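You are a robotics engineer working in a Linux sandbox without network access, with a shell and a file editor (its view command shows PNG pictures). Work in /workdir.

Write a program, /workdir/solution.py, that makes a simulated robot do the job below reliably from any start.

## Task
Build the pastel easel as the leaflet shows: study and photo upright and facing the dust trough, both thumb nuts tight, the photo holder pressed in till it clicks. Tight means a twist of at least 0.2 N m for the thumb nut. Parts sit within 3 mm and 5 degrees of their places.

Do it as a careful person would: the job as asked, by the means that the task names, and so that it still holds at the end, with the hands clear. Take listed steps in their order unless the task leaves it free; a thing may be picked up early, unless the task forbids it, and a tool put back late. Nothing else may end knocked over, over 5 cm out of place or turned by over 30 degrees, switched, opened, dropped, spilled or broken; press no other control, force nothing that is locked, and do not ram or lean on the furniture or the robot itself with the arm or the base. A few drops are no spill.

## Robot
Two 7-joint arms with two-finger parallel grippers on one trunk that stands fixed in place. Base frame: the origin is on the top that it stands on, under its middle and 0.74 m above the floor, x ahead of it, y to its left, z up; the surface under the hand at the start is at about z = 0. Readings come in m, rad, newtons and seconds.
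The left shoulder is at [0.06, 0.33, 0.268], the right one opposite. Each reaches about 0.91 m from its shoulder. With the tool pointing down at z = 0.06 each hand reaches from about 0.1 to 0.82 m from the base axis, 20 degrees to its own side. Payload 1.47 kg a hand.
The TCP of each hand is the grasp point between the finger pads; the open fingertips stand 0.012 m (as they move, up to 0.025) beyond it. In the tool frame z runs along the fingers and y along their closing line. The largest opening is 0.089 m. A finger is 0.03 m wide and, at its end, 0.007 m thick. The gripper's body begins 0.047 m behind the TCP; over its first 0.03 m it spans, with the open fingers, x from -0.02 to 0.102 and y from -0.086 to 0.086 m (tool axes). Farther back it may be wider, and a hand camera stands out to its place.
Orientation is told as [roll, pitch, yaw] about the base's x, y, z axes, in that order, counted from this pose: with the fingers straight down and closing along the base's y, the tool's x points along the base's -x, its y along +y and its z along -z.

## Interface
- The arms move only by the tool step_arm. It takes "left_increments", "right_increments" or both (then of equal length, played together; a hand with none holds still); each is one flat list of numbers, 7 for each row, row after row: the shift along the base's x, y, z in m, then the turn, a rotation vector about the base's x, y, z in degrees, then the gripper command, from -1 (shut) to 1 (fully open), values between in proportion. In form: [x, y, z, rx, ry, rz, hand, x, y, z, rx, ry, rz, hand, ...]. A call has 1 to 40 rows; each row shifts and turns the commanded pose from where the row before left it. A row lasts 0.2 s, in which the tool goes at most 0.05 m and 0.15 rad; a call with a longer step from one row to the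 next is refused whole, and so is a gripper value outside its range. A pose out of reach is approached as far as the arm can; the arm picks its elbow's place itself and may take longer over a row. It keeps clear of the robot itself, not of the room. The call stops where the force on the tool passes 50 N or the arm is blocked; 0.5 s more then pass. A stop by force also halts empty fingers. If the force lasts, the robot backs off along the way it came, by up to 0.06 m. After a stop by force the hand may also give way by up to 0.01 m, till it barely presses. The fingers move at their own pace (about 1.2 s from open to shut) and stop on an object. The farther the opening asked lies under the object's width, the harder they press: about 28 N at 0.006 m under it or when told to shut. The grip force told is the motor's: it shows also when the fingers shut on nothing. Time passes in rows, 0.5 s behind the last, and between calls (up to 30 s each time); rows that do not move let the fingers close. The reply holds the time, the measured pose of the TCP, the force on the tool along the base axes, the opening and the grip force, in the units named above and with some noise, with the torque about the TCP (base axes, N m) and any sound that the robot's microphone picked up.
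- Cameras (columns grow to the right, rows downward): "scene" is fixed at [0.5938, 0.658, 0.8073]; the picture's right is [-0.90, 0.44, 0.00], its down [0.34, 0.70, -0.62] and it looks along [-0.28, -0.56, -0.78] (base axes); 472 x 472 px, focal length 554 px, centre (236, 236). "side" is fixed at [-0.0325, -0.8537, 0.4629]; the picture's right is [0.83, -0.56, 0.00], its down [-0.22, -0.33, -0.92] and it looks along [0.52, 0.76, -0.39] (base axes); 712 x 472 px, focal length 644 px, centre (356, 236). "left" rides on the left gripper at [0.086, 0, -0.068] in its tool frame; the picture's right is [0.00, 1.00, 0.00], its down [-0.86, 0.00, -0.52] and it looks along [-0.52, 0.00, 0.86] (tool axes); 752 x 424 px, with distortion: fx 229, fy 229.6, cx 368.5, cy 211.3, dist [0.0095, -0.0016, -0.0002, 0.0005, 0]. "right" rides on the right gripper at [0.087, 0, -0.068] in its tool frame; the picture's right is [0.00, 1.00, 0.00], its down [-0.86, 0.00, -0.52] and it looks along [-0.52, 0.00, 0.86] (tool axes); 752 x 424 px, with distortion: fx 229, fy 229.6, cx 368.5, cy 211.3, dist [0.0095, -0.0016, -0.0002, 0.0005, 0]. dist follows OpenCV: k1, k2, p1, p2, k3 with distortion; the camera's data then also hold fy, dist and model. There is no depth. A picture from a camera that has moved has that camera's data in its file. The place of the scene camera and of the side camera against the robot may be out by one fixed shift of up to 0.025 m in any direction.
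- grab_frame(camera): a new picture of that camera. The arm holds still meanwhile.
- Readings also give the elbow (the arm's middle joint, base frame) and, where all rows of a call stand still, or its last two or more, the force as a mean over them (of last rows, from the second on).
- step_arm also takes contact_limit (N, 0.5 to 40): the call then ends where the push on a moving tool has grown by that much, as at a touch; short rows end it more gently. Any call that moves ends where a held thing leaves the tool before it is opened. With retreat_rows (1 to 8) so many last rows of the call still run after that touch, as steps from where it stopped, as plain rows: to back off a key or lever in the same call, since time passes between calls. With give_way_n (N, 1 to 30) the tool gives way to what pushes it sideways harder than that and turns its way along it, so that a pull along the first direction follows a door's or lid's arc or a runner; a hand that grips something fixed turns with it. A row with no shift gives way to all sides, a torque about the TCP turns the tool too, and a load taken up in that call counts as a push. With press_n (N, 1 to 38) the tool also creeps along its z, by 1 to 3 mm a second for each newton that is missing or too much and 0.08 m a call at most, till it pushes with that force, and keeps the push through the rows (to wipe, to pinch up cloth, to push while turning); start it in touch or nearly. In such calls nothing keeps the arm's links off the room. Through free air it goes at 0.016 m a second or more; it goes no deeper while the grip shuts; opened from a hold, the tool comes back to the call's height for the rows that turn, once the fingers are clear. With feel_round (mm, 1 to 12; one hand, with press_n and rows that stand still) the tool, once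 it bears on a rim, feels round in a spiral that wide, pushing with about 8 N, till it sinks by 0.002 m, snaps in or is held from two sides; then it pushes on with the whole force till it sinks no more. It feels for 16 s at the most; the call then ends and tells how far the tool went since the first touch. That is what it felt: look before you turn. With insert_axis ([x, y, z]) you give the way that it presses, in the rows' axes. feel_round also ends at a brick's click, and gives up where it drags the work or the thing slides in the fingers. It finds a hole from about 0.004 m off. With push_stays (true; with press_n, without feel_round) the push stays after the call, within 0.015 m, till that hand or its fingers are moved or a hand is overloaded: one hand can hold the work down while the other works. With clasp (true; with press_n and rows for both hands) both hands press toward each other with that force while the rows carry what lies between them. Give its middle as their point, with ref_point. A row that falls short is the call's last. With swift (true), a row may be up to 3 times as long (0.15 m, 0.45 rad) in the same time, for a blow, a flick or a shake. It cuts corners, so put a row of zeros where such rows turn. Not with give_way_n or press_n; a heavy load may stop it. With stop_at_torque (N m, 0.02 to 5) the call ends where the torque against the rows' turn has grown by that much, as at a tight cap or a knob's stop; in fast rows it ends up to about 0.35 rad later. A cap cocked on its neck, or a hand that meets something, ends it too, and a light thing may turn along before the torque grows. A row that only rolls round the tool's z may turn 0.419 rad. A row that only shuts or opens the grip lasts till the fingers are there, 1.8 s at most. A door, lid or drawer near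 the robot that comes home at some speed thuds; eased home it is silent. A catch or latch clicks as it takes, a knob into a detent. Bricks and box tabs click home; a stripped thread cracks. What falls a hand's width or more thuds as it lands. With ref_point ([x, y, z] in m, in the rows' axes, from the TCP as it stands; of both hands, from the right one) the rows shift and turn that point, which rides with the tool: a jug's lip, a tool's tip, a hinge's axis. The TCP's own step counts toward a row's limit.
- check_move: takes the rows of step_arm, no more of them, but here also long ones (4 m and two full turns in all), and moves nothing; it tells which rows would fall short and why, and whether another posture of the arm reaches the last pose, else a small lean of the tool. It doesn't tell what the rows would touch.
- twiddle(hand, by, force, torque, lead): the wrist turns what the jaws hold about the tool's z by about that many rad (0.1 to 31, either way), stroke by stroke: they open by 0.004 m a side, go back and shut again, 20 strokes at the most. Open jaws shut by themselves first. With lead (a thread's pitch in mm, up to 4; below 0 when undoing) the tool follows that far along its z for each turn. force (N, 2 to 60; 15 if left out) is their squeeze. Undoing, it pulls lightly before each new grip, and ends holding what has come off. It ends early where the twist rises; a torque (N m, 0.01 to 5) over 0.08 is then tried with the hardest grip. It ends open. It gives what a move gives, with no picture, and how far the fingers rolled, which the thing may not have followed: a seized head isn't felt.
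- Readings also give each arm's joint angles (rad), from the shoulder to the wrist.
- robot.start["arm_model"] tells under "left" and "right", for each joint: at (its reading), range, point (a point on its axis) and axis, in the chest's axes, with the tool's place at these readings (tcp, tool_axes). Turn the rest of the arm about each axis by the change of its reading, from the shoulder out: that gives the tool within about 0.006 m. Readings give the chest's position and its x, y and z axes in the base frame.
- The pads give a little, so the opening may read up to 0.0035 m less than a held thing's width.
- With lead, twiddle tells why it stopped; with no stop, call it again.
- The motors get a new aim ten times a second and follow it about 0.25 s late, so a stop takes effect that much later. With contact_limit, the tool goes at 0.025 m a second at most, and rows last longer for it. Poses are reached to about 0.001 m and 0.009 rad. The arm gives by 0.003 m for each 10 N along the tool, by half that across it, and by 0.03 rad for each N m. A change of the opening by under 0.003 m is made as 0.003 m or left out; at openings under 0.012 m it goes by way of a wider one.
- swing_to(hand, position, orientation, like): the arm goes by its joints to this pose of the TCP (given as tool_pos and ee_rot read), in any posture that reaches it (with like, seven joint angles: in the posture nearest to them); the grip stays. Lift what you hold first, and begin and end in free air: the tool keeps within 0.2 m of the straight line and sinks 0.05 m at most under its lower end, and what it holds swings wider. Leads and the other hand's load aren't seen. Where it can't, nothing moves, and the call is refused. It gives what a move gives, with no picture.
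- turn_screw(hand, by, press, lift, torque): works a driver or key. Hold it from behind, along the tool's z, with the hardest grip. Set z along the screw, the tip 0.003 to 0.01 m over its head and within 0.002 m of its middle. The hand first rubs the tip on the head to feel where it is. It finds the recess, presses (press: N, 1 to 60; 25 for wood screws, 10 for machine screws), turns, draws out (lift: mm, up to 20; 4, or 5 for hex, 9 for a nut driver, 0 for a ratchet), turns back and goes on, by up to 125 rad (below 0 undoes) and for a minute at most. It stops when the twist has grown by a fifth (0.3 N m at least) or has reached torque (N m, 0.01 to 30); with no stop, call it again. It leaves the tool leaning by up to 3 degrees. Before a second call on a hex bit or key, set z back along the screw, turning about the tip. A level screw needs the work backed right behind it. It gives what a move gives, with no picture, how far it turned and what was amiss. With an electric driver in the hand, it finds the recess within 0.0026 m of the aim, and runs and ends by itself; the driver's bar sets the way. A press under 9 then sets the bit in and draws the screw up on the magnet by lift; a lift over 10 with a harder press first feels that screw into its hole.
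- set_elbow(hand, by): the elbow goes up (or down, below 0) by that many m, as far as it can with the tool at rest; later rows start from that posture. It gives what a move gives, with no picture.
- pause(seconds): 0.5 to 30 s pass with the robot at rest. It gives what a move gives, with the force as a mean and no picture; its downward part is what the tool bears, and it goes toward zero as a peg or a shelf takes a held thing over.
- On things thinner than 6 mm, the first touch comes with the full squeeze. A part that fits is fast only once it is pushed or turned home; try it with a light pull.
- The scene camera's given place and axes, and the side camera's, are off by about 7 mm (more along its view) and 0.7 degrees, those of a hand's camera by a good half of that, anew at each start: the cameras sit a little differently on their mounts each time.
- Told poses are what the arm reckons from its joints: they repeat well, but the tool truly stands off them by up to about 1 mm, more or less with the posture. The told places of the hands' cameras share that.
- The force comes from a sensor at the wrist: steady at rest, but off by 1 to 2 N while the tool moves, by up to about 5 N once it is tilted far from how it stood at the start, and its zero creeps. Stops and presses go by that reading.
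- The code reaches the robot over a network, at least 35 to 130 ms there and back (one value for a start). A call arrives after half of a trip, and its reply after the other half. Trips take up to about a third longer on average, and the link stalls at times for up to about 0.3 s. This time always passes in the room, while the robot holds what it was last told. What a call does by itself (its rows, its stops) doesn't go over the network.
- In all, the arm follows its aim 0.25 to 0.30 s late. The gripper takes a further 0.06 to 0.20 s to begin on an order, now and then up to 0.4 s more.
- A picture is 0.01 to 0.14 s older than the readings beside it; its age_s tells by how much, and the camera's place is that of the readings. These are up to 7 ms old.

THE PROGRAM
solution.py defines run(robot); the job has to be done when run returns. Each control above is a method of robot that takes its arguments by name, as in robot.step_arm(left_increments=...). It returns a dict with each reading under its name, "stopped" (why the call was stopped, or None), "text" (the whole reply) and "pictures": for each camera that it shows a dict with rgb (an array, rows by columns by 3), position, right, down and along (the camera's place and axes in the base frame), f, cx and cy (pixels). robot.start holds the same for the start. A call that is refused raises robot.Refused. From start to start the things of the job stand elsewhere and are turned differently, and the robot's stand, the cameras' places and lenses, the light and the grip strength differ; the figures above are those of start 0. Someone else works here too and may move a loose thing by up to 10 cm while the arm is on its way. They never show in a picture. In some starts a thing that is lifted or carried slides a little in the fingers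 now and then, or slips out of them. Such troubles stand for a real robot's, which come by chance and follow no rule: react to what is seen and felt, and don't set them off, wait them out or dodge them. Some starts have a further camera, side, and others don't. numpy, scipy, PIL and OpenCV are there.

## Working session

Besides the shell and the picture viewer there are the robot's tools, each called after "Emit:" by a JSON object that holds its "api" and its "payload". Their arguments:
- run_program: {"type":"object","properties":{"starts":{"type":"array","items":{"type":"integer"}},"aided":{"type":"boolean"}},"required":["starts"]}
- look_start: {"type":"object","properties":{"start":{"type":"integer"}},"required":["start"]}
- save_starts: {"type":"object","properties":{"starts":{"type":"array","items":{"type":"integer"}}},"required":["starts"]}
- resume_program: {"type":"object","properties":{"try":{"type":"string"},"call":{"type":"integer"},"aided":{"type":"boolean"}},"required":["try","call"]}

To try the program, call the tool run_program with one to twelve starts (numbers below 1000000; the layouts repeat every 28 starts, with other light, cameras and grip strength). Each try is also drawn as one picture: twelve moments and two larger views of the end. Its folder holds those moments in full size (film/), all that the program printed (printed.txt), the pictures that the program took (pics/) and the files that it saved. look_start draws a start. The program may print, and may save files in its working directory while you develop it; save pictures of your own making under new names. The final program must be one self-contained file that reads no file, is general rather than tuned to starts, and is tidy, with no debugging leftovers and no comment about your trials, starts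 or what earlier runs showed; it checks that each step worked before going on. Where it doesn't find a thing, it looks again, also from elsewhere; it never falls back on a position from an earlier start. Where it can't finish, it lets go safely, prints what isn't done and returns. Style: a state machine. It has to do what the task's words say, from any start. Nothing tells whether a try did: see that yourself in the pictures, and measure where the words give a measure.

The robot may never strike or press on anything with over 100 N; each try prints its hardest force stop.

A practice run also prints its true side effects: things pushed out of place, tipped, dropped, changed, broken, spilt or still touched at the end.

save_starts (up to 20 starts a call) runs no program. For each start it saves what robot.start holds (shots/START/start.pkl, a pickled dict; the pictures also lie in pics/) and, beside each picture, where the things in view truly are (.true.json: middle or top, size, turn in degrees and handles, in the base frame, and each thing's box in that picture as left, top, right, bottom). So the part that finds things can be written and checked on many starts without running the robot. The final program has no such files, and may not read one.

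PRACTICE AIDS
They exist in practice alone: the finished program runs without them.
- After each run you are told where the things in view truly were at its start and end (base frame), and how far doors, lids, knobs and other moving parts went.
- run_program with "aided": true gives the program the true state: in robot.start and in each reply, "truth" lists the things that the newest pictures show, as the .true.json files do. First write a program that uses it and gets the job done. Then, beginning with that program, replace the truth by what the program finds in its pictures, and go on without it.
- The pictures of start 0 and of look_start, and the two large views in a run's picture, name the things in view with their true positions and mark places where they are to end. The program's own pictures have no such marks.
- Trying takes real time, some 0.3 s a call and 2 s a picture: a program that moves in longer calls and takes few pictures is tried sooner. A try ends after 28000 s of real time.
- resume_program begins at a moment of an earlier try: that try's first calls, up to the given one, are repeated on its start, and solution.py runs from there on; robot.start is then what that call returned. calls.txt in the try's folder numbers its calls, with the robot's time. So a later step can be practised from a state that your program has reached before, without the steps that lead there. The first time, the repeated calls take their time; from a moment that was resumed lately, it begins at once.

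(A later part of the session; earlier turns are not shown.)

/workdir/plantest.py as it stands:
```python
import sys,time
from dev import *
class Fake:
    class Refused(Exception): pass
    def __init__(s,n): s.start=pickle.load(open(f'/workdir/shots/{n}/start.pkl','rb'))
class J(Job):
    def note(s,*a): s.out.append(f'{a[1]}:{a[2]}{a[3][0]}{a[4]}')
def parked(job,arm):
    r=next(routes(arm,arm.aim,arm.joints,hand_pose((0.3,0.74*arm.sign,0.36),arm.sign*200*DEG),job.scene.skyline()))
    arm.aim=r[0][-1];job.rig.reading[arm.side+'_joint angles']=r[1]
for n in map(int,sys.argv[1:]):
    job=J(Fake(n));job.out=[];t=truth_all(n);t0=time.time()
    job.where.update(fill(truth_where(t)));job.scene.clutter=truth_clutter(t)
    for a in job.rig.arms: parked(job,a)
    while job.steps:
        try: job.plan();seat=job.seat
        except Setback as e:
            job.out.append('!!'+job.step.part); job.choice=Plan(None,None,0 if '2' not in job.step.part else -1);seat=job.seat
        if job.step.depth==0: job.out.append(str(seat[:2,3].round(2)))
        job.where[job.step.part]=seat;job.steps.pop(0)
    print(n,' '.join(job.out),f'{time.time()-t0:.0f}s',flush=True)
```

Emit:
{"api": "run_program", "payload": {"starts": [12,13,14,15,16,17,18,19,20,21,22,24], "aided": true}}

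```text
start 12: the program ran to its end; ended at 1390 s after 684 calls; force stops 0; side effects: none; picture: runs/020_start12/film.png
truly, at the start (base frame, m): easel base middle [0.352, -0.02, 0.015], turned -177.0 degrees; grooved post middle [0.402, 0.329, 0.104], turned -89.0 degrees; hand rest fork middle [0.337, 0.328, 0.046], turned -89.0 degrees; grooved post middle [0.404, 0.269, 0.104], turned 91.0 degrees; hand rest fork middle [0.338, 0.278, 0.046], turned -89.0 degrees; mounted sunset study middle [0.474, 0.256, 0.066], turned -89.0 degrees; ledge rail middle [0.278, -0.2, 0.026], turned 172.0 degrees; top rail middle [0.282, -0.274, 0.019], turned -13.0 degrees; small photo card middle [0.426, 0.197, 0.044], turned -89.0 degrees; dust trough middle [0.269, -0.332, 0.023], turned -13.0 degrees; red hand rest stick middle [0.256, -0.388, 0.018], turned -13.0 degrees; thumb nut middle [0.335, 0.223, 0.033], turned -89.0 degrees; thumb nut middle [0.336, 0.173, 0.033], turned -89.0 degrees; photo holder middle [0.258, 0.172, 0.008], turned -97.0 degrees; grey parts stand middle [0.399, 0.254, 0.017], turned -89.0 degrees; easel leaflet middle [0.635, 0.015, 0.133], turned -90.0 degrees
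truly, at the end (base frame, m): easel base middle [0.352, -0.02, 0.015], turned -177.0 degrees; grooved post middle [0.252, -0.06, 0.108], turned 1.0 degrees; hand rest fork middle [0.224, 0.029, 0.05], turned 3.0 degrees; grooved post middle [0.455, -0.05, 0.108], turned -180.0 degrees; hand rest fork middle [0.474, 0.041, 0.05], turned 3.0 degrees; mounted sunset study middle [0.353, -0.055, 0.118], turned -177.0 degrees; ledge rail middle [0.353, -0.055, 0.044], turned 3.0 degrees; top rail middle [0.353, -0.055, 0.187], turned -177.0 degrees; small photo card middle [0.354, -0.055, 0.231], turned -176.0 degrees; dust trough middle [0.351, -0.011, 0.035], turned 3.0 degrees; red hand rest stick middle [0.347, 0.034, 0.081], turned -177.0 degrees; thumb nut middle [0.252, -0.06, 0.201], turned 168.0 degrees; thumb nut middle [0.455, -0.05, 0.201], turned -100.0 degrees; photo holder middle [0.353, -0.055, 0.199], turned 5.0 degrees; red spray head middle [0.3, -0.595, 0.008], turned -90.0 degrees; small yellow bottle middle [0.3, -0.52, 0.056], turned -75.0 degrees
The easel is built.

start 13: the program ran to its end; ended at 1373 s after 592 calls; force stops 0; side effects: none; picture: runs/020_start13/film.png
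truly, at the start (base frame, m): easel base middle [0.27, 0.088, 0.015], turned -142.0 degrees; grooved post middle [0.329, 0.494, 0.104], turned -97.0 degrees; hand rest fork middle [0.264, 0.501, 0.046], turned -97.0 degrees; grooved post middle [0.322, 0.434, 0.104], turned 83.0 degrees; hand rest fork middle [0.258, 0.451, 0.046], turned -97.0 degrees; mounted sunset study middle [0.39, 0.411, 0.066], turned -97.0 degrees; ledge rail middle [0.395, -0.104, 0.026], turned 0.0 degrees; top rail middle [0.395, -0.161, 0.019], turned 0.0 degrees; small photo card middle [0.334, 0.359, 0.044], turned -97.0 degrees; dust trough middle [0.394, -0.343, 0.011], turned -6.0 degrees; red hand rest stick middle [0.394, -0.279, 0.018], turned 0.0 degrees; thumb nut middle [0.247, 0.397, 0.033], turned -97.0 degrees; thumb nut middle [0.241, 0.348, 0.033], turned -97.0 degrees; photo holder middle [0.515, 0.289, 0.008], turned 177.0 degrees; grey batten rest middle [0.394, -0.189, 0.009], turned -90.0 degrees; easel leaflet middle [0.643, 0.1, 0.133], turned -90.0 degrees
truly, at the end (base frame, m): easel base middle [0.269, 0.088, 0.015], turned -142.0 degrees; grooved post middle [0.371, 0.124, 0.108], turned -145.0 degrees; hand rest fork middle [0.137, 0.055, 0.05], turned 38.0 degrees; grooved post middle [0.211, -0.002, 0.108], turned 35.0 degrees; hand rest fork middle [0.334, 0.209, 0.05], turned 38.0 degrees; mounted sunset study middle [0.291, 0.06, 0.118], turned -142.0 degrees; ledge rail middle [0.291, 0.061, 0.044], turned 38.0 degrees; top rail middle [0.29, 0.061, 0.187], turned 38.0 degrees; small photo card middle [0.29, 0.061, 0.231], turned -142.0 degrees; dust trough middle [0.264, 0.095, 0.035], turned 38.0 degrees; red hand rest stick middle [0.236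, 0.132, 0.081], turned 38.0 degrees; thumb nut middle [0.211, -0.002, 0.201], turned -158.0 degrees; thumb nut middle [0.371, 0.124, 0.201], turned -113.0 degrees; photo holder middle [0.29, 0.061, 0.199], turned -142.0 degrees; pump stand middle [0.38, -0.958, 0.046], turned 0.0 degrees; red spray head middle [0.3, -0.495, 0.008], turned -90.0 degrees
The easel is built.

start 14: the program ran to its end; ended at 1307 s after 573 calls; force stops 0; side effects: none; picture: runs/020_start14/film.png
truly, at the start (base frame, m): easel base middle [0.352, 0.007, 0.015], turned -86.0 degrees; grooved post middle [0.404, 0.413, 0.104], turned -95.0 degrees; hand rest fork middle [0.339, 0.419, 0.046], turned -95.0 degrees; grooved post middle [0.399, 0.353, 0.104], turned 85.0 degrees; hand rest fork middle [0.335, 0.369, 0.046], turned -95.0 degrees; mounted sunset study middle [0.467, 0.332, 0.066], turned -95.0 degrees; ledge rail middle [0.343, -0.243, 0.026], turned -19.0 degrees; top rail middle [0.324, -0.297, 0.019], turned -19.0 degrees; small photo card middle [0.413, 0.279, 0.044], turned -95.0 degrees; dust trough middle [0.304, -0.354, 0.023], turned -19.0 degrees; red hand rest stick middle [0.285, -0.408, 0.018], turned -19.0 degrees; thumb nut middle [0.325, 0.315, 0.033], turned -95.0 degrees; thumb nut middle [0.32, 0.265, 0.033], turned -95.0 degrees; photo holder middle [0.502, 0.138, 0.008], turned -131.0 degrees; grey parts stand middle [0.392, 0.339, 0.017], turned -95.0 degrees; easel leaflet middle [0.652, 0.015, 0.133], turned -90.0 degrees
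truly, at the end (base frame, m): easel base middle [0.352, 0.007, 0.015], turned -86.0 degrees; grooved post middle [0.38, 0.111, 0.108], turned -88.0 degrees; hand rest fork middle [0.305, -0.121, 0.05], turned 93.0 degrees; grooved post middle [0.394, -0.092, 0.108], turned 91.0 degrees; hand rest fork middle [0.289, 0.128, 0.05], turned 93.0 degrees; mounted sunset study middle [0.387, 0.009, 0.118], turned -86.0 degrees; ledge rail middle [0.387, 0.01, 0.044], turned -86.0 degrees; top rail middle [0.387, 0.009, 0.187], turned -86.0 degrees; small photo card middle [0.387, 0.008, 0.231], turned -87.0 degrees; dust trough middle [0.343, 0.006, 0.035], turned 94.0 degrees; red hand rest stick middle [0.297, 0.005, 0.081], turned 93.0 degrees; thumb nut middle [0.394, -0.092, 0.201], turned 77.0 degrees; thumb nut middle [0.38, 0.111, 0.201], turned 128.0 degrees; photo holder middle [0.387, 0.009, 0.2], turned 94.0 degrees; red spray head middle [0.3, -0.595, 0.008], turned -90.0 degrees; small yellow bottle middle [0.3, -0.52, 0.056], turned -75.0 degrees
truly, parts that move: light switch rocker turns from -7 (shut) to 7 (open) degrees: 7 at the start, 7 to 7 on the way, 7 at the end
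The easel is built.

start 15: the program ran to its end; ended at 1204 s after 522 calls; force stops 0; side effects: none; picture: runs/020_start15/film.png
truly, at the start (base frame, m): easel base middle [0.352, -0.009, 0.015], turned -88.0 degrees; grooved post middle [0.413, 0.413, 0.104], turned -93.0 degrees; hand rest fork middle [0.348, 0.416, 0.046], turned -93.0 degrees; grooved post middle [0.409, 0.353, 0.104], turned 87.0 degrees; hand rest fork middle [0.345, 0.366, 0.046], turned -93.0 degrees; mounted sunset study middle [0.479, 0.334, 0.066], turned -93.0 degrees; ledge rail middle [0.495, -0.214, 0.014], turned -77.0 degrees; top rail middle [0.228, -0.083, 0.007], turned -94.0 degrees; small photo card middle [0.426, 0.279, 0.044], turned -93.0 degrees; dust trough middle [0.465, -0.439, 0.011], turned 15.0 degrees; red hand rest stick middle [0.385, -0.379, 0.018], turned 0.0 degrees; thumb nut middle [0.337, 0.312, 0.033], turned -93.0 degrees; thumb nut middle [0.334, 0.262, 0.033], turned -93.0 degrees; photo holder middle [0.235, 0.371, 0.008], turned 142.0 degrees; grey batten rest middle [0.385, -0.29, 0.009], turned -90.0 degrees; grey parts stand middle [0.404, 0.338, 0.017], turned -93.0 degrees
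truly, at the end (base frame, m): easel base middle [0.351, -0.009, 0.015], turned -88.0 degrees; grooved post middle [0.383, 0.094, 0.108], turned -90.0 degrees; hand rest fork middle [0.293, 0.114, 0.05], turned 92.0 degrees; grooved post middle [0.39, -0.11, 0.108], turned 89.0 degrees; hand rest fork middle [0.3, -0.136, 0.05], turned 91.0 degrees; mounted sunset study middle [0.387, -0.007, 0.118], turned -88.0 degrees; ledge rail middle [0.387, -0.008, 0.044], turned -88.0 degrees; top rail middle [0.387, -0.009, 0.187], turned -88.0 degrees; small photo card middle [0.386, -0.009, 0.231], turned -88.0 degrees; dust trough middle [0.343, -0.009, 0.035], turned 92.0 degrees; red hand rest stick middle [0.296, -0.01, 0.081], turned -88.0 degrees; thumb nut middle [0.383, 0.094, 0.201], turned 75.0 degrees; thumb nut middle [0.39, -0.11, 0.201], turned -64.0 degrees; photo holder middle [0.387, -0.009, 0.199], turned 91.0 degrees; red spray head middle [0.3, -0.595, 0.008], turned -90.0 degrees; small yellow bottle middle [0.3, -0.52, 0.056], turned -75.0 degrees
The easel is built.

start 16: the program ran to its end; ended at 1116 s after 477 calls; force stops 0; side effects: none; picture: runs/020_start16/film.png
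truly, at the start (base frame, m): easel base middle [0.269, 0.085, 0.015], turned 19.0 degrees; grooved post middle [0.3, 0.454, 0.104], turned -91.0 degrees; hand rest fork middle [0.235, 0.455, 0.046], turned -91.0 degrees; grooved post middle [0.299, 0.394, 0.104], turned 89.0 degrees; hand rest fork middle [0.234, 0.405, 0.046], turned -91.0 degrees; mounted sunset study middle [0.369, 0.377, 0.066], turned -91.0 degrees; ledge rail middle [0.344, -0.099, 0.014], turned 174.0 degrees; top rail middle [0.425, -0.241, 0.019], turned 13.0 degrees; small photo card middle [0.318, 0.32, 0.044], turned -91.0 degrees; dust trough middle [0.438, -0.299, 0.023], turned 13.0 degrees; red hand rest stick middle [0.45, -0.355, 0.018], turned 13.0 degrees; thumb nut middle [0.228, 0.351, 0.033], turned -91.0 degrees; thumb nut middle [0.227, 0.301, 0.033], turned -91.0 degrees; photo holder middle [0.187, 0.456, 0.008], turned -84.0 degrees; easel leaflet middle [0.566, 0.1, 0.133], turned -86.0 degrees; grey batten rest middle [0.431, -0.268, 0.009], turned -77.0 degrees
truly, at the end (base frame, m): easel base middle [0.269, 0.085, 0.015], turned 19.0 degrees; grooved post middle [0.161, 0.086, 0.108], turned 16.0 degrees; hand rest fork middle [0.235, 0.455, 0.046], turned -91.0 degrees; grooved post middle [0.354, 0.151, 0.108], turned -164.0 degrees; hand rest fork middle [0.234, 0.405, 0.046], turned -91.0 degrees; mounted sunset study middle [0.257, 0.118, 0.118], turned 19.0 degrees; ledge rail middle [0.257, 0.118, 0.044], turned 19.0 degrees; top rail middle [0.257, 0.119, 0.187], turned -161.0 degrees; small photo card middle [0.316, 0.32, 0.044], turned -91.0 degrees; dust trough middle [0.438, -0.299, 0.023], turned 13.0 degrees; red hand rest stick middle [0.45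, -0.355, 0.018], turned 13.0 degrees; thumb nut middle [0.161, 0.086, 0.201], turned -177.0 degrees; thumb nut middle [0.354, 0.151, 0.201], turned -88.0 degrees; photo holder middle [0.187, 0.456, 0.008], turned -84.0 degrees; sprayer leaflet middle [0.583, -0.74, 0.133], turned -90.0 degrees; yellow spray head middle [0.32, -0.545, 0.008], turned -90.0 degrees
truly, parts that move: light switch rocker turns from -7 (shut) to 7 (open) degrees: 7 at the start, 7 to 7 on the way, 7 at the end
Not done: holder, photo, trough, fork 1, fork 2, stick. Last setback: there is no way to hold the holder

start 17: the program ran to its end; ended at 1344 s after 620 calls; force stops 0; side effects: none; picture: runs/020_start17/film.png
truly, at the start (base frame, m): easel base middle [0.231, 0.039, 0.015], turned 5.0 degrees; grooved post middle [0.314, 0.42, 0.104], turned -97.0 degrees; hand rest fork middle [0.25, 0.428, 0.046], turned -97.0 degrees; grooved post middle [0.307, 0.36, 0.104], turned 83.0 degrees; hand rest fork middle [0.244, 0.378, 0.046], turned -97.0 degrees; mounted sunset study middle [0.375, 0.337, 0.066], turned -97.0 degrees; ledge rail middle [0.295, -0.101, 0.021], turned -8.0 degrees; top rail middle [0.429, -0.172, 0.019], turned -3.0 degrees; small photo card middle [0.318, 0.285, 0.044], turned -97.0 degrees; dust trough middle [0.335, -0.394, 0.011], turned 2.0 degrees; red hand rest stick middle [0.423, -0.289, 0.018], turned -3.0 degrees; thumb nut middle [0.232, 0.324, 0.033], turned -97.0 degrees; thumb nut middle [0.226, 0.275, 0.033], turned -97.0 degrees; photo holder middle [0.242, 0.181, 0.008], turned 149.0 degrees; grey batten rest middle [0.428, -0.2, 0.009], turned -93.0 degrees; easel leaflet middle [0.576, 0.163, 0.133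], turned -91.0 degrees
truly, at the end (base frame, m): easel base middle [0.231, 0.039, 0.015], turned 5.0 degrees; grooved post middle [0.329, 0.083, 0.108], turned -177.0 degrees; hand rest fork middle [0.25, 0.428, 0.046], turned -97.0 degrees; grooved post middle [0.126, 0.064, 0.108], turned 3.0 degrees; hand rest fork middle [0.243, 0.378, 0.046], turned -97.0 degrees; mounted sunset study middle [0.228, 0.074, 0.118], turned 5.0 degrees; ledge rail middle [0.228, 0.074, 0.044], turned -174.0 degrees; top rail middle [0.228, 0.073, 0.187], turned 5.0 degrees; small photo card middle [0.226, 0.073, 0.231], turned 6.0 degrees; dust trough middle [0.232, 0.03, 0.035], turned -175.0 degrees; red hand rest stick middle [0.423, -0.289, 0.018], turned -3.0 degrees; thumb nut middle [0.329, 0.083, 0.201], turned 167.0 degrees; thumb nut middle [0.126, 0.064, 0.201], turned -56.0 degrees; photo holder middle [0.228, 0.073, 0.2], turned -173.0 degrees; sprayer leaflet middle [0.583, -0.74, 0.133], turned -90.0 degrees; yellow spray head middle [0.32, -0.545, 0.008], turned -90.0 degrees
truly, parts that move: light switch rocker turns from -7 (shut) to 7 (open) degrees: 7 at the start, 7 to 7 on the way, 7 at the end
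Not done: trough, fork 1, fork 2, stick. Last setback: there is no way to hold the trough

start 18: the program ran to its end; ended at 1104 s after 391 calls; force stops 0; side effects: none; picture: runs/020_start18/film.png
truly, at the start (base frame, m): easel base middle [0.176, 0.05, 0.015], turned 85.0 degrees; grooved post middle [0.374, 0.436, 0.104], turned -97.0 degrees; hand rest fork middle [0.31, 0.444, 0.046], turned -97.0 degrees; grooved post middle [0.367, 0.376, 0.104], turned 83.0 degrees; hand rest fork middle [0.303, 0.394, 0.046], turned -97.0 degrees; mounted sunset study middle [0.435, 0.352, 0.066], turned -97.0 degrees; ledge rail middle [0.413, -0.068, 0.017], turned 76.0 degrees; top rail middle [0.36, -0.214, 0.019], turned -15.0 degrees; small photo card middle [0.378, 0.301, 0.044], turned -97.0 degrees; dust trough middle [0.345, -0.272, 0.023], turned -15.0 degrees; red hand rest stick middle [0.33, -0.327, 0.018], turned -15.0 degrees; thumb nut middle [0.292, 0.34, 0.033], turned -97.0 degrees; thumb nut middle [0.285, 0.291, 0.033], turned -97.0 degrees; photo holder middle [0.171, 0.394, 0.008], turned -164.0 degrees; grey parts stand middle [0.36, 0.362, 0.017], turned -97.0 degrees; easel leaflet middle [0.599, 0.063, 0.133], turned -89.0 degrees
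truly, at the end (base frame, m): easel base middle [0.176, 0.05, 0.015], turned 85.0 degrees; grooved post middle [0.131, -0.048, 0.108], turned 82.0 degrees; hand rest fork middle [0.309, 0.444, 0.046], turned -97.0 degrees; grooved post middle [0.15, 0.156, 0.108], turned -97.0 degrees; hand rest fork middle [0.303, 0.394, 0.046], turned -97.0 degrees; mounted sunset study middle [0.141, 0.054, 0.118], turned 85.0 degrees; ledge rail middle [0.141, 0.054, 0.044], turned 85.0 degrees; top rail middle [0.141, 0.054, 0.187], turned 85.0 degrees; small photo card middle [0.377, 0.301, 0.044], turned -97.0 degrees; dust trough middle [0.345, -0.272, 0.023], turned -15.0 degrees; red hand rest stick middle [0.33, -0.327, 0.018], turned -15.0 degrees; thumb nut middle [0.131, -0.048, 0.201], turned 68.0 degrees; thumb nut middle [0.151, 0.156, 0.201], turned 118.0 degrees; photo holder middle [0.171, 0.394, 0.008], turned -164.0 degrees; sprayer leaflet middle [0.583, -0.74, 0.133], turned -90.0 degrees; yellow spray head middle [0.32, -0.545, 0.008], turned -90.0 degrees
Not done: nut 2, holder, photo, trough, fork 1, fork 2, stick. Last setback: nut 2 is not tight on the rail

start 19: the program ran to its end; ended at 1271 s after 531 calls; force stops 0; side effects: none; picture: runs/020_start19/film.png
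truly, at the start (base frame, m): easel base middle [0.28, 0.0, 0.015], turned 153.0 degrees; grooved post middle [0.397, 0.391, 0.104], turned -110.0 degrees; hand rest fork middle [0.336, 0.413, 0.046], turned -110.0 degrees; grooved post middle [0.377, 0.334, 0.104], turned 70.0 degrees; hand rest fork middle [0.319, 0.366, 0.046], turned -110.0 degrees; mounted sunset study middle [0.438, 0.296, 0.066], turned -110.0 degrees; ledge rail middle [0.393, -0.215, 0.026], turned -18.0 degrees; top rail middle [0.375, -0.27, 0.019], turned -18.0 degrees; small photo card middle [0.372, 0.259, 0.044], turned -110.0 degrees; dust trough middle [0.356, -0.326, 0.023], turned -18.0 degrees; red hand rest stick middle [0.338, -0.381, 0.018], turned -18.0 degrees; thumb nut middle [0.296, 0.316, 0.033], turned -110.0 degrees; thumb nut middle [0.279, 0.269, 0.033], turned -110.0 degrees; photo holder middle [0.516, 0.026, 0.008], turned -119.0 degrees; grey parts stand middle [0.367, 0.322, 0.017], turned -110.0 degrees; easel leaflet middle [0.643, 0.0, 0.133], turned -90.0 degrees
truly, at the end (base frame, m): easel base middle [0.28, 0.0, 0.015], turned 153.0 degrees; grooved post middle [0.355, -0.077, 0.108], turned 151.0 degrees; hand rest fork middle [0.336, 0.413, 0.046], turned -110.0 degrees; grooved post middle [0.173, 0.014, 0.108], turned -29.0 degrees; hand rest fork middle [0.319, 0.366, 0.046], turned -110.0 degrees; mounted sunset study middle [0.264, -0.031, 0.118], turned 154.0 degrees; ledge rail middle [0.264, -0.031, 0.044], turned 154.0 degrees; top rail middle [0.264, -0.032, 0.187], turned 154.0 degrees; small photo card middle [0.371, 0.259, 0.044], turned -110.0 degrees; dust trough middle [0.356, -0.326, 0.023], turned -18.0 degrees; red hand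 rest stick middle [0.338, -0.381, 0.018], turned -18.0 degrees; thumb nut middle [0.355, -0.077, 0.201], turned 135.0 degrees; thumb nut middle [0.173, 0.014, 0.201], turned 90.0 degrees; photo holder middle [0.519, 0.169, 0.008], turned -36.0 degrees; red spray head middle [0.3, -0.595, 0.008], turned -90.0 degrees; small yellow bottle middle [0.3, -0.52, 0.056], turned -75.0 degrees
Not done: holder, photo, trough, fork 1, fork 2, stick. Last setback: stopped in row 16 (left hand): the force on the tool changed by as much as was asked; the commanded pose now lies on the row's line, as far along as the tool got

start 20: the program ran to its end; ended at 1050 s after 399 calls; force stops 0; side effects: none; picture: runs/020_start20/film.png
truly, at the start (base frame, m): easel base middle [0.264, -0.12, 0.015], turned -179.0 degrees; grooved post middle [0.386, 0.283, 0.104], turned -90.0 degrees; hand rest fork middle [0.321, 0.284, 0.046], turned -90.0 degrees; grooved post middle [0.385, 0.223, 0.104], turned 90.0 degrees; hand rest fork middle [0.32, 0.234, 0.046], turned -90.0 degrees; mounted sunset study middle [0.456, 0.208, 0.066], turned -90.0 degrees; ledge rail middle [0.43, -0.252, 0.014], turned 4.0 degrees; top rail middle [0.279, -0.4, 0.019], turned -29.0 degrees; small photo card middle [0.406, 0.15, 0.044], turned -90.0 degrees; dust trough middle [0.25, -0.452, 0.023], turned -29.0 degrees; red hand rest stick middle [0.223, -0.502, 0.018], turned -29.0 degrees; thumb nut middle [0.315, 0.179, 0.033], turned -90.0 degrees; thumb nut middle [0.315, 0.129, 0.033], turned -90.0 degrees; photo holder middle [0.38, 0.056, 0.008], turned 39.0 degrees; easel leaflet middle [0.643, -0.08, 0.133], turned -89.0 degrees; grey parts stand middle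 [0.38, 0.208, 0.017], turned -90.0 degrees
truly, at the end (base frame, m): easel base middle [0.264, -0.12, 0.015], turned -179.0 degrees; grooved post middle [0.366, -0.153, 0.108], turned 179.0 degrees; hand rest fork middle [0.321, 0.284, 0.046], turned -90.0 degrees; grooved post middle [0.163, -0.158, 0.108], turned -1.0 degrees; hand rest fork middle [0.321, 0.234, 0.046], turned -90.0 degrees; mounted sunset study middle [0.265, -0.155, 0.118], turned -178.0 degrees; ledge rail middle [0.265, -0.155, 0.044], turned 1.0 degrees; top rail middle [0.265, -0.155, 0.187], turned -178.0 degrees; small photo card middle [0.406, 0.15, 0.044], turned -90.0 degrees; dust trough middle [0.25, -0.452, 0.023], turned -29.0 degrees; red hand rest stick middle [0.223, -0.502, 0.018], turned -29.0 degrees; thumb nut middle [0.366, -0.153, 0.201], turned 169.0 degrees; thumb nut middle [0.163, -0.158, 0.201], turned 75.0 degrees; photo holder middle [0.38, 0.056, 0.008], turned 39.0 degrees; small yellow bottle middle [0.3, -0.62, 0.056], turned -75.0 degrees; small teal bottle middle [0.38, -0.62, 0.056], turned -105.0 degrees
Not done: nut 2, holder, photo, trough, fork 1, fork 2, stick. Last setback: nut 2 is not tight on the rail

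start 21: the program ran to its end; ended at 1859 s after 1092 calls; force stops 0; side effects: none; picture: runs/020_start21/film.png
truly, at the start (base frame, m): easel base middle [0.354, 0.046, 0.015], turned -75.0 degrees; grooved post middle [0.389, 0.415, 0.104], turned -90.0 degrees; hand rest fork middle [0.324, 0.415, 0.046], turned -90.0 degrees; grooved post middle [0.389, 0.355, 0.104], turned 90.0 degrees; hand rest fork middle [0.324, 0.365, 0.046], turned -90.0 degrees; mounted sunset study middle [0.46, 0.34, 0.066], turned -90.0 degrees; ledge rail middle [0.323, -0.193, 0.023], turned -175.0 degrees; top rail middle [0.425, -0.246, 0.019], turned 3.0 degrees; small photo card middle [0.41, 0.282, 0.044], turned -90.0 degrees; dust trough middle [0.428, -0.306, 0.023], turned 3.0 degrees; red hand rest stick middle [0.432, -0.363, 0.018], turned 3.0 degrees; thumb nut middle [0.319, 0.31, 0.033], turned -90.0 degrees; thumb nut middle [0.319, 0.26, 0.033], turned -90.0 degrees; photo holder middle [0.356, 0.473, 0.008], turned -15.0 degrees; grey batten rest middle [0.426, -0.274, 0.009], turned -87.0 degrees; easel leaflet middle [0.641, 0.074, 0.133], turned -93.0 degrees
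truly, at the end (base frame, m): easel base middle [0.354, 0.046, 0.015], turned -75.0 degrees; grooved post middle [0.36, 0.154, 0.108], turned -77.0 degrees; hand rest fork middle [0.325, 0.415, 0.046], turned -90.0 degrees; grooved post middle [0.415, -0.043, 0.108], turned 103.0 degrees; hand rest fork middle [0.325, 0.365, 0.046], turned -90.0 degrees; mounted sunset study middle [0.387, 0.056, 0.118], turned -74.0 degrees; ledge rail middle [0.388, 0.056, 0.044], turned -74.0 degrees; top rail middle [0.388, 0.055, 0.187], turned 105.0 degrees; small photo card middle [0.41, 0.282, 0.044], turned -90.0 degrees; dust trough middle [0.428, -0.306, 0.023], turned 3.0 degrees; red hand rest stick middle [0.432, -0.363, 0.018], turned 3.0 degrees; thumb nut middle [0.36, 0.154, 0.201], turned -92.0 degrees; thumb nut middle [0.415, -0.043, 0.201], turned -47.0 degrees; photo holder middle [0.356, 0.473, 0.008], turned -15.0 degrees; red spray head middle [0.3, -0.545, 0.008], turned -90.0 degrees; yellow spray head middle [0.37, -0.545, 0.008], turned -90.0 degrees
Not done: holder, photo, trough, fork 1, fork 2, stick. Last setback: there is no way to hold the holder

start 22: the program ran to its end; ended at 1027 s after 416 calls; force stops 0; side effects: none; picture: runs/020_start22/film.png
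truly, at the start (base frame, m): easel base middle [0.272, 0.125, 0.015], turned -162.0 degrees; grooved post middle [0.327, 0.468, 0.104], turned -76.0 degrees; hand rest fork middle [0.264, 0.452, 0.046], turned -76.0 degrees; grooved post middle [0.342, 0.41, 0.104], turned 104.0 degrees; hand rest fork middle [0.276, 0.403, 0.046], turned -76.0 degrees; mounted sunset study middle [0.414, 0.413, 0.066], turned -76.0 degrees; ledge rail middle [0.31, -0.084, 0.026], turned 13.0 degrees; top rail middle [0.323, -0.14, 0.019], turned 13.0 degrees; small photo card middle [0.38, 0.344, 0.044], turned -76.0 degrees; dust trough middle [0.423, -0.338, 0.011], turned -167.0 degrees; red hand rest stick middle [0.348, -0.254, 0.018], turned 13.0 degrees; thumb nut middle [0.285, 0.349, 0.033], turned -76.0 degrees; thumb nut middle [0.298, 0.3, 0.033], turned -76.0 degrees; photo holder middle [0.512, 0.331, 0.008], turned -90.0 degrees; grey batten rest middle [0.329, -0.167, 0.009], turned -77.0 degrees; grey parts stand middle [0.341, 0.394, 0.017], turned -76.0 degrees
truly, at the end (base frame, m): easel base middle [0.272, 0.125, 0.015], turned -162.0 degrees; grooved post middle [0.379, 0.123, 0.108], turned -162.0 degrees; hand rest fork middle [0.264, 0.452, 0.046], turned -76.0 degrees; grooved post middle [0.186, 0.06, 0.108], turned 15.0 degrees; hand rest fork middle [0.276, 0.403, 0.046], turned -76.0 degrees; mounted sunset study middle [0.283, 0.092, 0.118], turned -162.0 degrees; ledge rail middle [0.283, 0.092, 0.044], turned -162.0 degrees; top rail middle [0.283, 0.091, 0.187], turned -162.0 degrees; small photo card middle [0.379, 0.344, 0.044], turned -76.0 degrees; dust trough middle [0.423, -0.338, 0.011], turned -167.0 degrees; red hand rest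 stick middle [0.348, -0.254, 0.018], turned 13.0 degrees; thumb nut middle [0.379, 0.123, 0.201], turned -179.0 degrees; thumb nut middle [0.186, 0.06, 0.201], turned -138.0 degrees; photo holder middle [0.512, 0.331, 0.008], turned -90.0 degrees; pump stand middle [0.38, -0.958, 0.046], turned 0.0 degrees; red spray head middle [0.3, -0.495, 0.008], turned -90.0 degrees
Not done: holder, photo, trough, fork 1, fork 2, stick. Last setback: there is no way to hold the holder

start 24: the program ran to its end; ended at 587 s after 347 calls; force stops 0; side effects: none; picture: runs/020_start24/film.png
truly, at the start (base frame, m): easel base middle [0.255, 0.095, 0.015], turned -166.0 degrees; grooved post middle [0.325, 0.455, 0.104], turned -87.0 degrees; hand rest fork middle [0.26, 0.451, 0.046], turned -87.0 degrees; grooved post middle [0.329, 0.395, 0.104], turned 93.0 degrees; hand rest fork middle [0.263, 0.401, 0.046], turned -87.0 degrees; mounted sunset study middle [0.4, 0.384, 0.066], turned -87.0 degrees; ledge rail middle [0.333, -0.13, 0.026], turned -172.0 degrees; top rail middle [0.458, 0.131, 0.007], turned -87.0 degrees; small photo card middle [0.353, 0.323, 0.044], turned -87.0 degrees; dust trough middle [0.365, -0.247, 0.023], turned 7.0 degrees; red hand rest stick middle [0.371, -0.304, 0.018], turned 7.0 degrees; thumb nut middle [0.261, 0.346, 0.033], turned -87.0 degrees; thumb nut middle [0.264, 0.296, 0.033], turned -87.0 degrees; photo holder middle [0.19, 0.422, 0.008], turned -35.0 degrees; grey parts stand middle [0.324, 0.38, 0.017], turned -87.0 degrees; easel leaflet middle [0.593, 0.1, 0.133], turned -90.0 degrees
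truly, at the end (base frame, m): easel base middle [0.255, 0.095, 0.015], turned -166.0 degrees; grooved post middle [0.362, 0.087, 0.108], turned -166.0 degrees; hand rest fork middle [0.26, 0.451, 0.046], turned -87.0 degrees; grooved post middle [0.165, 0.037, 0.108], turned 15.0 degrees; hand rest fork middle [0.263, 0.401, 0.046], turned -87.0 degrees; mounted sunset study middle [0.263, 0.062, 0.118], turned -166.0 degrees; ledge rail middle [0.263, 0.062, 0.044], turned -166.0 degrees; top rail middle [0.458, 0.131, 0.007], turned -87.0 degrees; small photo card middle [0.353, 0.323, 0.044], turned -87.0 degrees; dust trough middle [0.365, -0.247, 0.023], turned 7.0 degrees; red hand rest stick middle [0.371, -0.304, 0.018], turned 7.0 degrees; thumb nut middle [0.261, 0.346, 0.033], turned -87.0 degrees; thumb nut middle [0.264, 0.296, 0.033], turned -87.0 degrees; photo holder middle [0.19, 0.422, 0.008], turned -35.0 degrees; pump stand middle [0.33, -0.958, 0.046], turned 0.0 degrees; sprayer leaflet middle [0.583, -0.69, 0.133], turned -90.0 degrees
Not done: rail, nut 1, nut 2, holder, photo, trough, fork 1, fork 2, stick. Last setback: there is no way to hold the rail
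```

```bash
cd /workdir
for s in 12 13 14 15 16 17 18 19 20 21 22 24; do echo "--- $s"; grep -h 'SETBACK\|SLID\|gauged\|squared\|BANNED\|UNWIND\|seen False\|CRASH\|TIGHT ' runs/020_start$s/log.txt | cut -c1-120 | awk '{k=$2" "$3" "$4" "$5; if(k==p){c++}else{if(c)print "   x"c; c=0; print}; p=k}' | head -16; done
```

```text
--- 12
[274]    slide [  0.   -1.6 -15. ] gain 0.10 of 0.48 SLID
[284]    squared [-3.1  0.   0. ]
[288]    squared [-0.7  0.   0. ]
[325] SETBACK INSERT the ledge does not go in
[338]    squared [-0.4  0.   0. ]
[374] SETBACK INSERT the ledge does not go in
[388]    squared [0.2 0.  0. ]
[757] TIGHT True 4.1
[951] TIGHT True 5.6
[959] UNWIND
[962] SETBACK APPROACH there is no way to the pose
[980] SETBACK PLAN there is no way to hold the holder
--- 13
[348]    slide [ 0.  -0.8 -2. ] gain 0.10 of 0.78 SLID
[348] SETBACK INSERT the study does not go in
[362]    squared [0.5 0.  0. ]
[667] TIGHT True 3.0
[667] SETBACK TIGHTEN nut 1 is not tight on the rail
[688] TIGHT True 0.4
[688] SETBACK TIGHTEN nut 1 is not tight on the rail
[709] TIGHT True 0.5
[709] SETBACK TIGHTEN nut 1 is not tight on the rail
[730] TIGHT True -0.2
[730] SETBACK TIGHTEN nut 1 is not tight on the rail
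[752] TIGHT True 0.0
[752] SETBACK TIGHTEN nut 1 is not tight on the rail
[773] TIGHT True 0.0
[773] SETBACK TIGHTEN nut 1 is not tight on the rail
[794] TIGHT True 0.3
--- 14
[130]   found rest fit 11 sup 0.32 seen False [ 259.2 -356.     1. ] [  2.72  -1.05 160.65] err [ 12.  -63.5  -2. ] yaw 
[656] TIGHT True 7.1
[858] TIGHT True 7.4
[932] SETBACK PRESS the holder does not click
   x2
[1161]    slide [-1.6  4.  -1. ] gain 0.10 of 0.66 SLID
[1171]    gauged 4.4 [-1.6  4.   0. ]
--- 15
[646] TIGHT True 7.1
[855] TIGHT True 7.5
--- 16
[74]   found stand fit 3 sup 0.50 seen False [294.3 380.5  -1. ] [  0.04   0.21 -91.75] err [-1.3  0.7 -5. ] yaw -0.8 ti
[74] SETBACK SURVEY the stand is not to be seen
[726] TIGHT True 7.3
[931] TIGHT True 7.4
[934] SETBACK PLAN there is no way to hold the holder
--- 17
[334]    slide [ 0.  11.2  4. ] gain 0.08 of 0.66 SLID
[344]    squared [-1.  0.  0.]
[639] TIGHT True 4.9
[692] SETBACK INSERT the nut 2 does not go in
[705]    gauged 0.8 [-1.6  0.8  2. ]
[897] TIGHT True 7.5
[1063] UNWIND
[1094] SETBACK GRASP the trough has left the fingers
   x1
[1197] SETBACK CHECK the trough is not in its place
[1214] SETBACK PLAN there is no way to hold the trough
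--- 18
[671] TIGHT True 6.1
[858] TIGHT True 3.1
[858] SETBACK TIGHTEN nut 2 is not tight on the rail
[890] TIGHT True -0.6
[890] SETBACK TIGHTEN nut 2 is not tight on the rail
[916] TIGHT True -0.2
[916] SETBACK TIGHTEN nut 2 is not tight on the rail
[946] TIGHT True 0.4
[946] SETBACK TIGHTEN nut 2 is not tight on the rail
[972] TIGHT True 0.4
[972] SETBACK TIGHTEN nut 2 is not tight on the rail
[994] TIGHT True 0.0
[994] SETBACK TIGHTEN nut 2 is not tight on the rail
[1025] TIGHT True 0.3
[1025] SETBACK TIGHTEN nut 2 is not tight on the rail
[1059] TIGHT True 0.2
--- 19
[132]   found rest fit 11 sup 0.35 seen False [ 595.  -108.3    4.6] [ 3.04  1.03 89.99] err [-97.2 280.    1.6] yaw 18.
[656] TIGHT True 7.9
[861] TIGHT True 7.0
[888] SETBACK AIM the holder has left the fingers
[933] SETBACK GRASP stopped in row 12 (left hand): the force on the tool changed by as much as was asked; the commanded 
--- 20
[177]    slide [-0.8 12.   0.5] gain 0.26 of 0.69 SLID
[186]    gauged 13.0 [-1.6 12.8  0.5]
[657] TIGHT True 5.0
[857] TIGHT True 2.7
[857] SETBACK TIGHTEN nut 2 is not tight on the rail
[883] TIGHT True 0.0
[883] SETBACK TIGHTEN nut 2 is not tight on the rail
[905] TIGHT True 0.4
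[905] SETBACK TIGHTEN nut 2 is not tight on the rail
[928] TIGHT True 0.1
[928] SETBACK TIGHTEN nut 2 is not tight on the rail
[950] TIGHT True -0.3
[950] SETBACK TIGHTEN nut 2 is not tight on the rail
[971] TIGHT True 0.1
[971] SETBACK TIGHTEN nut 2 is not tight on the rail
[993] TIGHT True 0.6
--- 21
[129]   found holder fit 12 sup 0.42 seen False [481.  371.8   1.6] [-2.84 -0.43 91.98] err [137.6  82.3  10.1] yaw -73.
[276]    slide [  0.8   6.4 -10. ] gain 0.08 of 0.52 SLID
[287]    squared [-2.2  0.   0. ]
[291]    squared [-0.7  0.   0. ]
[443]    slide [-0.8  3.2  2. ] gain 0.20 of 0.71 SLID
[454]    squared [-1.  0.  0.]
[696] TIGHT True 5.2
[905] TIGHT True 4.2
[979]   found holder fit 59 sup 0.37 seen False [410.8 237.9  42.5] [  95.49   88.69 -155.28] err [223.1 -28.7  34.5] ya
[979] SETBACK SEARCH the holder is not to be seen
[1068]   found holder fit 61 sup 0.38 seen False [401.6 250.5  42. ] [-127.48   89.13  -40.52] err [206.1  46.3  33.9] y
[1068] SETBACK SEARCH the holder is not to be seen
[1158]   found holder fit 63 sup 0.36 seen False [418.6 303.1  38.8] [-140.51   89.37  129.16] err [183.1 -71.6  30.7] y
[1158] SETBACK SEARCH the holder is not to be seen
[1248]   found holder fit 65 sup 0.38 seen False [401.  283.3  42.9] [ -82.29   87.95 -170.66] err [209.3 -27.9  35. ] y
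[1248] SETBACK SEARCH the holder is not to be seen
--- 22
[634] TIGHT True 5.5
[841] TIGHT True 6.4
[844] SETBACK PLAN there is no way to hold the holder
--- 24
[263] SETBACK AIM the ledge has left the fingers
[369]    slide [1.6 1.6 2. ] gain 0.14 of 0.81 SLID
[380]    squared [1.7 0.  0. ]
[417] SETBACK PLAN there is no way to hold the rail
```

```bash
cd /workdir && ./lg 020 20 '== INSERT nut 1' | grep -v '^  *[a-z]* *[12]\? *sup\|fit [0-9]' | head -40; ./lg 020 14 '== RELEASE holder' | grep -v '^  *[a-z]* *[12]\? *sup\|fit [0-9]'| head -40
```

```text
[490] == INSERT nut 1 call 285
[492]    aim 0.0 0.0 [ 0.2 -0.4  8.5] [ 0.1 -0.  -0.1] [ 0.2  0.2 -0.5] [-0.03  0.03  0.02] 0.0262
[494]    free [ 0.1  0.1 -0.9] [ 0.2 -0.  -0.1] [ 0.4  0.2 -1. ] [-0.13  0.03  0.01] 0.0262
[496]    touch [ 0.1  0.2 -1. ] [-0.1  0.1 -0.1] [0.1 0.1 0. ] [-0.23  0.05  0.01] 0.0262
[496] == RELEASE nut 1 call 288
[499] == TIGHTEN nut 1 call 290
[569] twiddle ['time_s: 568.7', 'fingers rolled: 20.071', 'strokes: 7'] [ 0.     0.001 -0.004]
[631] twiddle ['time_s: 631.0', 'fingers rolled: 15.533', 'strokes: 6'] [-0.     0.001 -0.005]
[631]    STOPPED the twist at the wrist rose to the torque asked for
[656] twiddle ['time_s: 656.0', 'fingers rolled: 2.304', 'strokes: 3', 'stopped: the twist at the wrist rose to the torque asked for'] [ 0.     0.    -0.005]
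[657] TIGHT True 5.0
[657] == CHECK nut 1 call 298
[661] CHECK nut 1 0.78 [-0.8  1.   0.9] [-0.  -0.2 -0.1]
[661] == PLAN nut 2 call 301
[661] plan nut 2 1.12 left 6 10
[661] == APPROACH nut 2 call 301
[670] == GRASP nut 2 call 307
[677] shut 0.0269 [ 0.3  0.9 -0.2] 27.9
[679] == AIM nut 2 call 313
[686]    slide [-0.8  0.8  4. ] gain 0.01 of 0.71 
      *nut 2   sup 0.83 n  51  off [-0.4  0.1  0.1  0.   0.1  0. ] err [-0.9 -0.6  0.3] yaw 0.4 tilt 0.2/1
[689]    slide [-0.8  0.8  3.5] gain 0.01 of 0.67 
      *nut 2   sup 0.82 n  51  off [-0.2  0.1  0.2  0.   0.1  0. ] err [-1.1 -0.1  0.7] yaw 0.4 tilt 0.1/1
[689] == INSERT nut 2 call 319
[691]    aim 0.0 0.0 [ 0.4 -0.1  8. ] [ 0.  -0.1  0.1] [ 0.6  1.  -0.5] [-0.16  0.1   0.03] 0.0269
[694]    touch [-0.3  0.2  0.6] [ 0.  -0.1  0.1] [0.4 1.3 0.1] [-0.18  0.06  0.04] 0.0269
[695]    touch [-0.1 -0.1  0.6] [ 0.1 -0.   0.1] [0.3 1.  0. ] [-0.18  0.08  0.03] 0.0269
[695] == RELEASE nut 2 call 322
[697] == TIGHTEN nut 2 call 324
[769] twiddle ['time_s: 769.0', 'fingers rolled: 20.42', 'strokes: 7'] [ 0.     0.002 -0.001]
[832] twiddle ['time_s: 831.5', 'fingers rolled: 15.708', 'strokes: 6'] [ 0.001  0.001 -0.002]
[832]    STOPPED the twist at the wrist rose to the torque asked for
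[856] twiddle ['time_s: 855.7', 'fingers rolled: 1.885', 'strokes: 3', 'stopped: the twist at the wrist rose to the torque asked for'] [ 0.001  0.001 -0.003]
[857] TIGHT True 2.7
[857] SETBACK TIGHTEN nut 2 is not tight on the rail
[857] == RECOVER nut 2 call 332
[860] == TIGHTEN nut 2 call 334
[868]    STOPPED the twist at the wrist rose to the torque asked for
[882] twiddle ['time_s: 881.9', 'fingers rolled: 0.367', 'strokes: 2', 'stopped: the twist at the wrist rose to the torque asked for'] [-0. -0.  0.]
[883] TIGHT True 0.0
[902] == RELEASE holder call 358
[904] == PRESS holder call 360
[915]    touch [0.388 0.008 0.246] [0.1 0.4 1.3]
[922]    touch [0.389 0.007 0.246] [0.6 0.7 1.4]
[929]    free [0.391 0.007 0.245] [-3.3  7.7 33.6]
[932] CLICKED False
[932] SETBACK PRESS the holder does not click
[932] == RECOVER holder call 371
[936] == PRESS holder call 373
[945]    touch [0.388 0.008 0.245] [0.1 0.8 1.7]
[951]    touch [0.389 0.008 0.245] [0.1 1.1 1.6]
[959]    free [0.392 0.007 0.245] [-4.1  7.7 34.2]
[962] CLICKED False
[962] SETBACK PRESS the holder does not click
[962] == RECOVER holder call 384
[965] == PRESS holder call 386
[974]    touch [0.389 0.008 0.245] [0.2 0.8 1.4]
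[981]    touch [0.388 0.008 0.244] [0.7 0.5 1. ]
[989]    free [0.391 0.008 0.245] [-3.7  8.5 33.8]
[992] CLICKED False
[992] SETBACK PRESS the holder does not click
[992] == RECOVER holder call 397
[995] == PRESS holder call 399
[1004]    touch [0.389 0.008 0.245] [0.2 0.9 1.5]
[1011]    touch [0.389 0.008 0.244] [0.8 0.7 1.2]
[1012]    HEARD ['heard: snap']
[1018]    free [0.391 0.009 0.241] [-3.8  8.9 28.5]
[1021] CLICKED True
[1021] == CHECK holder call 410
[1024] CHECK holder 0.88 [ 0.3 -0.3 -1.4] [ 0.2 -0.1 -0.4]
[1024] == PLAN photo call 413
[1024] plan photo 0.44 left 0 0
[1024] == APPROACH photo call 413
[1035] == GRASP photo call 419
[1042] shut 0.002 [0.2 0.4 0.7] 24.4
[1044] == AIM photo call 425
[1050]    slide [0. 0. 0.] gain 0.00 of 0.52 
      *photo   sup 0.81 n  31  off [ 0.1  0.  -0.  -0.   0.   0. ] err [-0.7 -0.2  0.1] yaw -0.3 tilt 0.2/0
[1053]    slide [0.  0.  0.5] gain 0.00 of 0.49 
      *photo   sup 0.77 n  35  off [-0.3  0.1 -0.2 -0.   0.   0. ] err [-1.  -0.2 -0.9] yaw -0.3 tilt 0.3/0
```

```bash
cd /workdir && cat why.py; for s in 12 16 21 22 24; do ls runs/020_start$s/states | grep PLAN | tail -n 12 | head -12 | tr '\n' ' '; echo; done; python - <<'E'
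import cv2,numpy as np,glob
ims=[]
for s in (16,21,22,24,19,12):
    f=sorted(glob.glob(f'runs/020_start{s}/film/*'))
    print(s,[x.split('/')[-1] for x in f][-4:])
E
```

```text
import sys
sys.argv,args=sys.argv[:1],sys.argv[1:]
from plantest import *
def gaps(scene,hand,poses,but):
    names=[n for n in scene.where if n not in but]+['trunk','colL','colR']
    g={n:min(distance_between(hand,p,*s,0.02) for p in poses) for n,s in zip(names,scene.solids(but))}
    g['table']=min(apply(p,hand.coarse)[:,2].min() for p in poses)
    return ' '.join(f'{n}:{v*1000:.0f}' for n,v in g.items() if v<0.008)
for a in args:
    n,part=a.split(':');n=int(n)
    job=J(Fake(n));job.out=[];t=truth_all(n)
    job.where.update(fill(truth_where(t)));job.scene.clutter=truth_clutter(t)
    for a in job.rig.arms: parked(job,a)
    print('---',n,part,'base',fmt(job.where['base']),'part',fmt(job.where[part]))
    while job.step.part!=part:
        job.choice=Plan(None,None,0 if '2' not in job.step.part else -1);job.where[job.step.part]=job.seat;job.steps.pop(0)
    if os.environ.get('ASIDE'): job.steps.insert(0,job.step_aside());print([x[:2,3].round(2) for x in job.step.seats(0)])
    sc=job.scene;sky=sc.skyline()
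    for i,grip in enumerate(job.step.grips[:12]):
        hand,pick=hand_shape(round(grip.opening/MM)),job.where[part]@grip.tool
        if pick[2,2]>-0.5: continue
        print(i,'pick',gaps(sc,hand,straight(raised(pick,0.2),pick),[part]))
        for k,seat in list(enumerate(job.step.seats(job.where)))[:int(os.environ.get('NS',4))]:
            way=way_in(job.step,grip,seat);o=[]
            for arm in job.rig.arms:
                fetch=next(routes(arm,arm.aim,arm.joints,pick,sky),None)
                carry=fetch and next(routes(arm,pick,fetch[1],way[0],sky,Load(part,inv(grip.tool))),None)
                enter=carry and arm.chain.follow(carry[1],way)
                o.append('nofetch' if not fetch else 'nocarry' if not carry else 'noenter' if not enter else ' '.join(f'{arm.chain.cramp(j):.1f}/{sc.forearm_crowding(arm.chain.forearm(j)):.1f}' for j in (fetch[1],carry[1],enter[-1])))
            print('   seat',k,gaps(sc,hand,way,[part]),o)
0358_PLAN.pkl 0397_PLAN.pkl 0431_PLAN.pkl 0447_PLAN.pkl 0459_PLAN.pkl 0470_PLAN.pkl 0487_PLAN.pkl 0527_PLAN.pkl 0554_PLAN.pkl 0585_PLAN.pkl 0628_PLAN.pkl 0654_PLAN.pkl 
0285_PLAN.pkl 0317_PLAN.pkl 0353_PLAN.pkl 0387_PLAN.pkl 0398_PLAN.pkl 0409_PLAN.pkl 0420_PLAN.pkl 0431_PLAN.pkl 0442_PLAN.pkl 0453_PLAN.pkl 0464_PLAN.pkl 0475_PLAN.pkl 
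0112_PLAN.pkl 0141_PLAN.pkl 0208_PLAN.pkl 0247_PLAN.pkl 0303_PLAN.pkl 0340_PLAN.pkl 0374_PLAN.pkl 0689_PLAN.pkl 0789_PLAN.pkl 0889_PLAN.pkl 0989_PLAN.pkl 1089_PLAN.pkl 
0219_PLAN.pkl 0255_PLAN.pkl 0291_PLAN.pkl 0325_PLAN.pkl 0336_PLAN.pkl 0347_PLAN.pkl 0358_PLAN.pkl 0369_PLAN.pkl 0380_PLAN.pkl 0391_PLAN.pkl 0402_PLAN.pkl 0413_PLAN.pkl 
0140_PLAN.pkl 0168_PLAN.pkl 0207_PLAN.pkl 0257_PLAN.pkl 0268_PLAN.pkl 0279_PLAN.pkl 0290_PLAN.pkl 0301_PLAN.pkl 0312_PLAN.pkl 0323_PLAN.pkl 0334_PLAN.pkl 0345_PLAN.pkl 
16 ['08_554s.png', '09_893s.png', '10_993s.png', '11_1116s.png']
21 ['08_1125s.png', '09_1324s.png', '10_1635s.png', '11_1859s.png']
22 ['08_437s.png', '09_633s.png', '10_946s.png', '11_1027s.png']
24 ['08_305s.png', '09_389s.png', '10_486s.png', '11_587s.png']
19 ['08_630s.png', '09_930s.png', '10_1089s.png', '11_1271s.png']
12 ['08_770s.png', '09_1030s.png', '10_1210s.png', '11_1390s.png']
```

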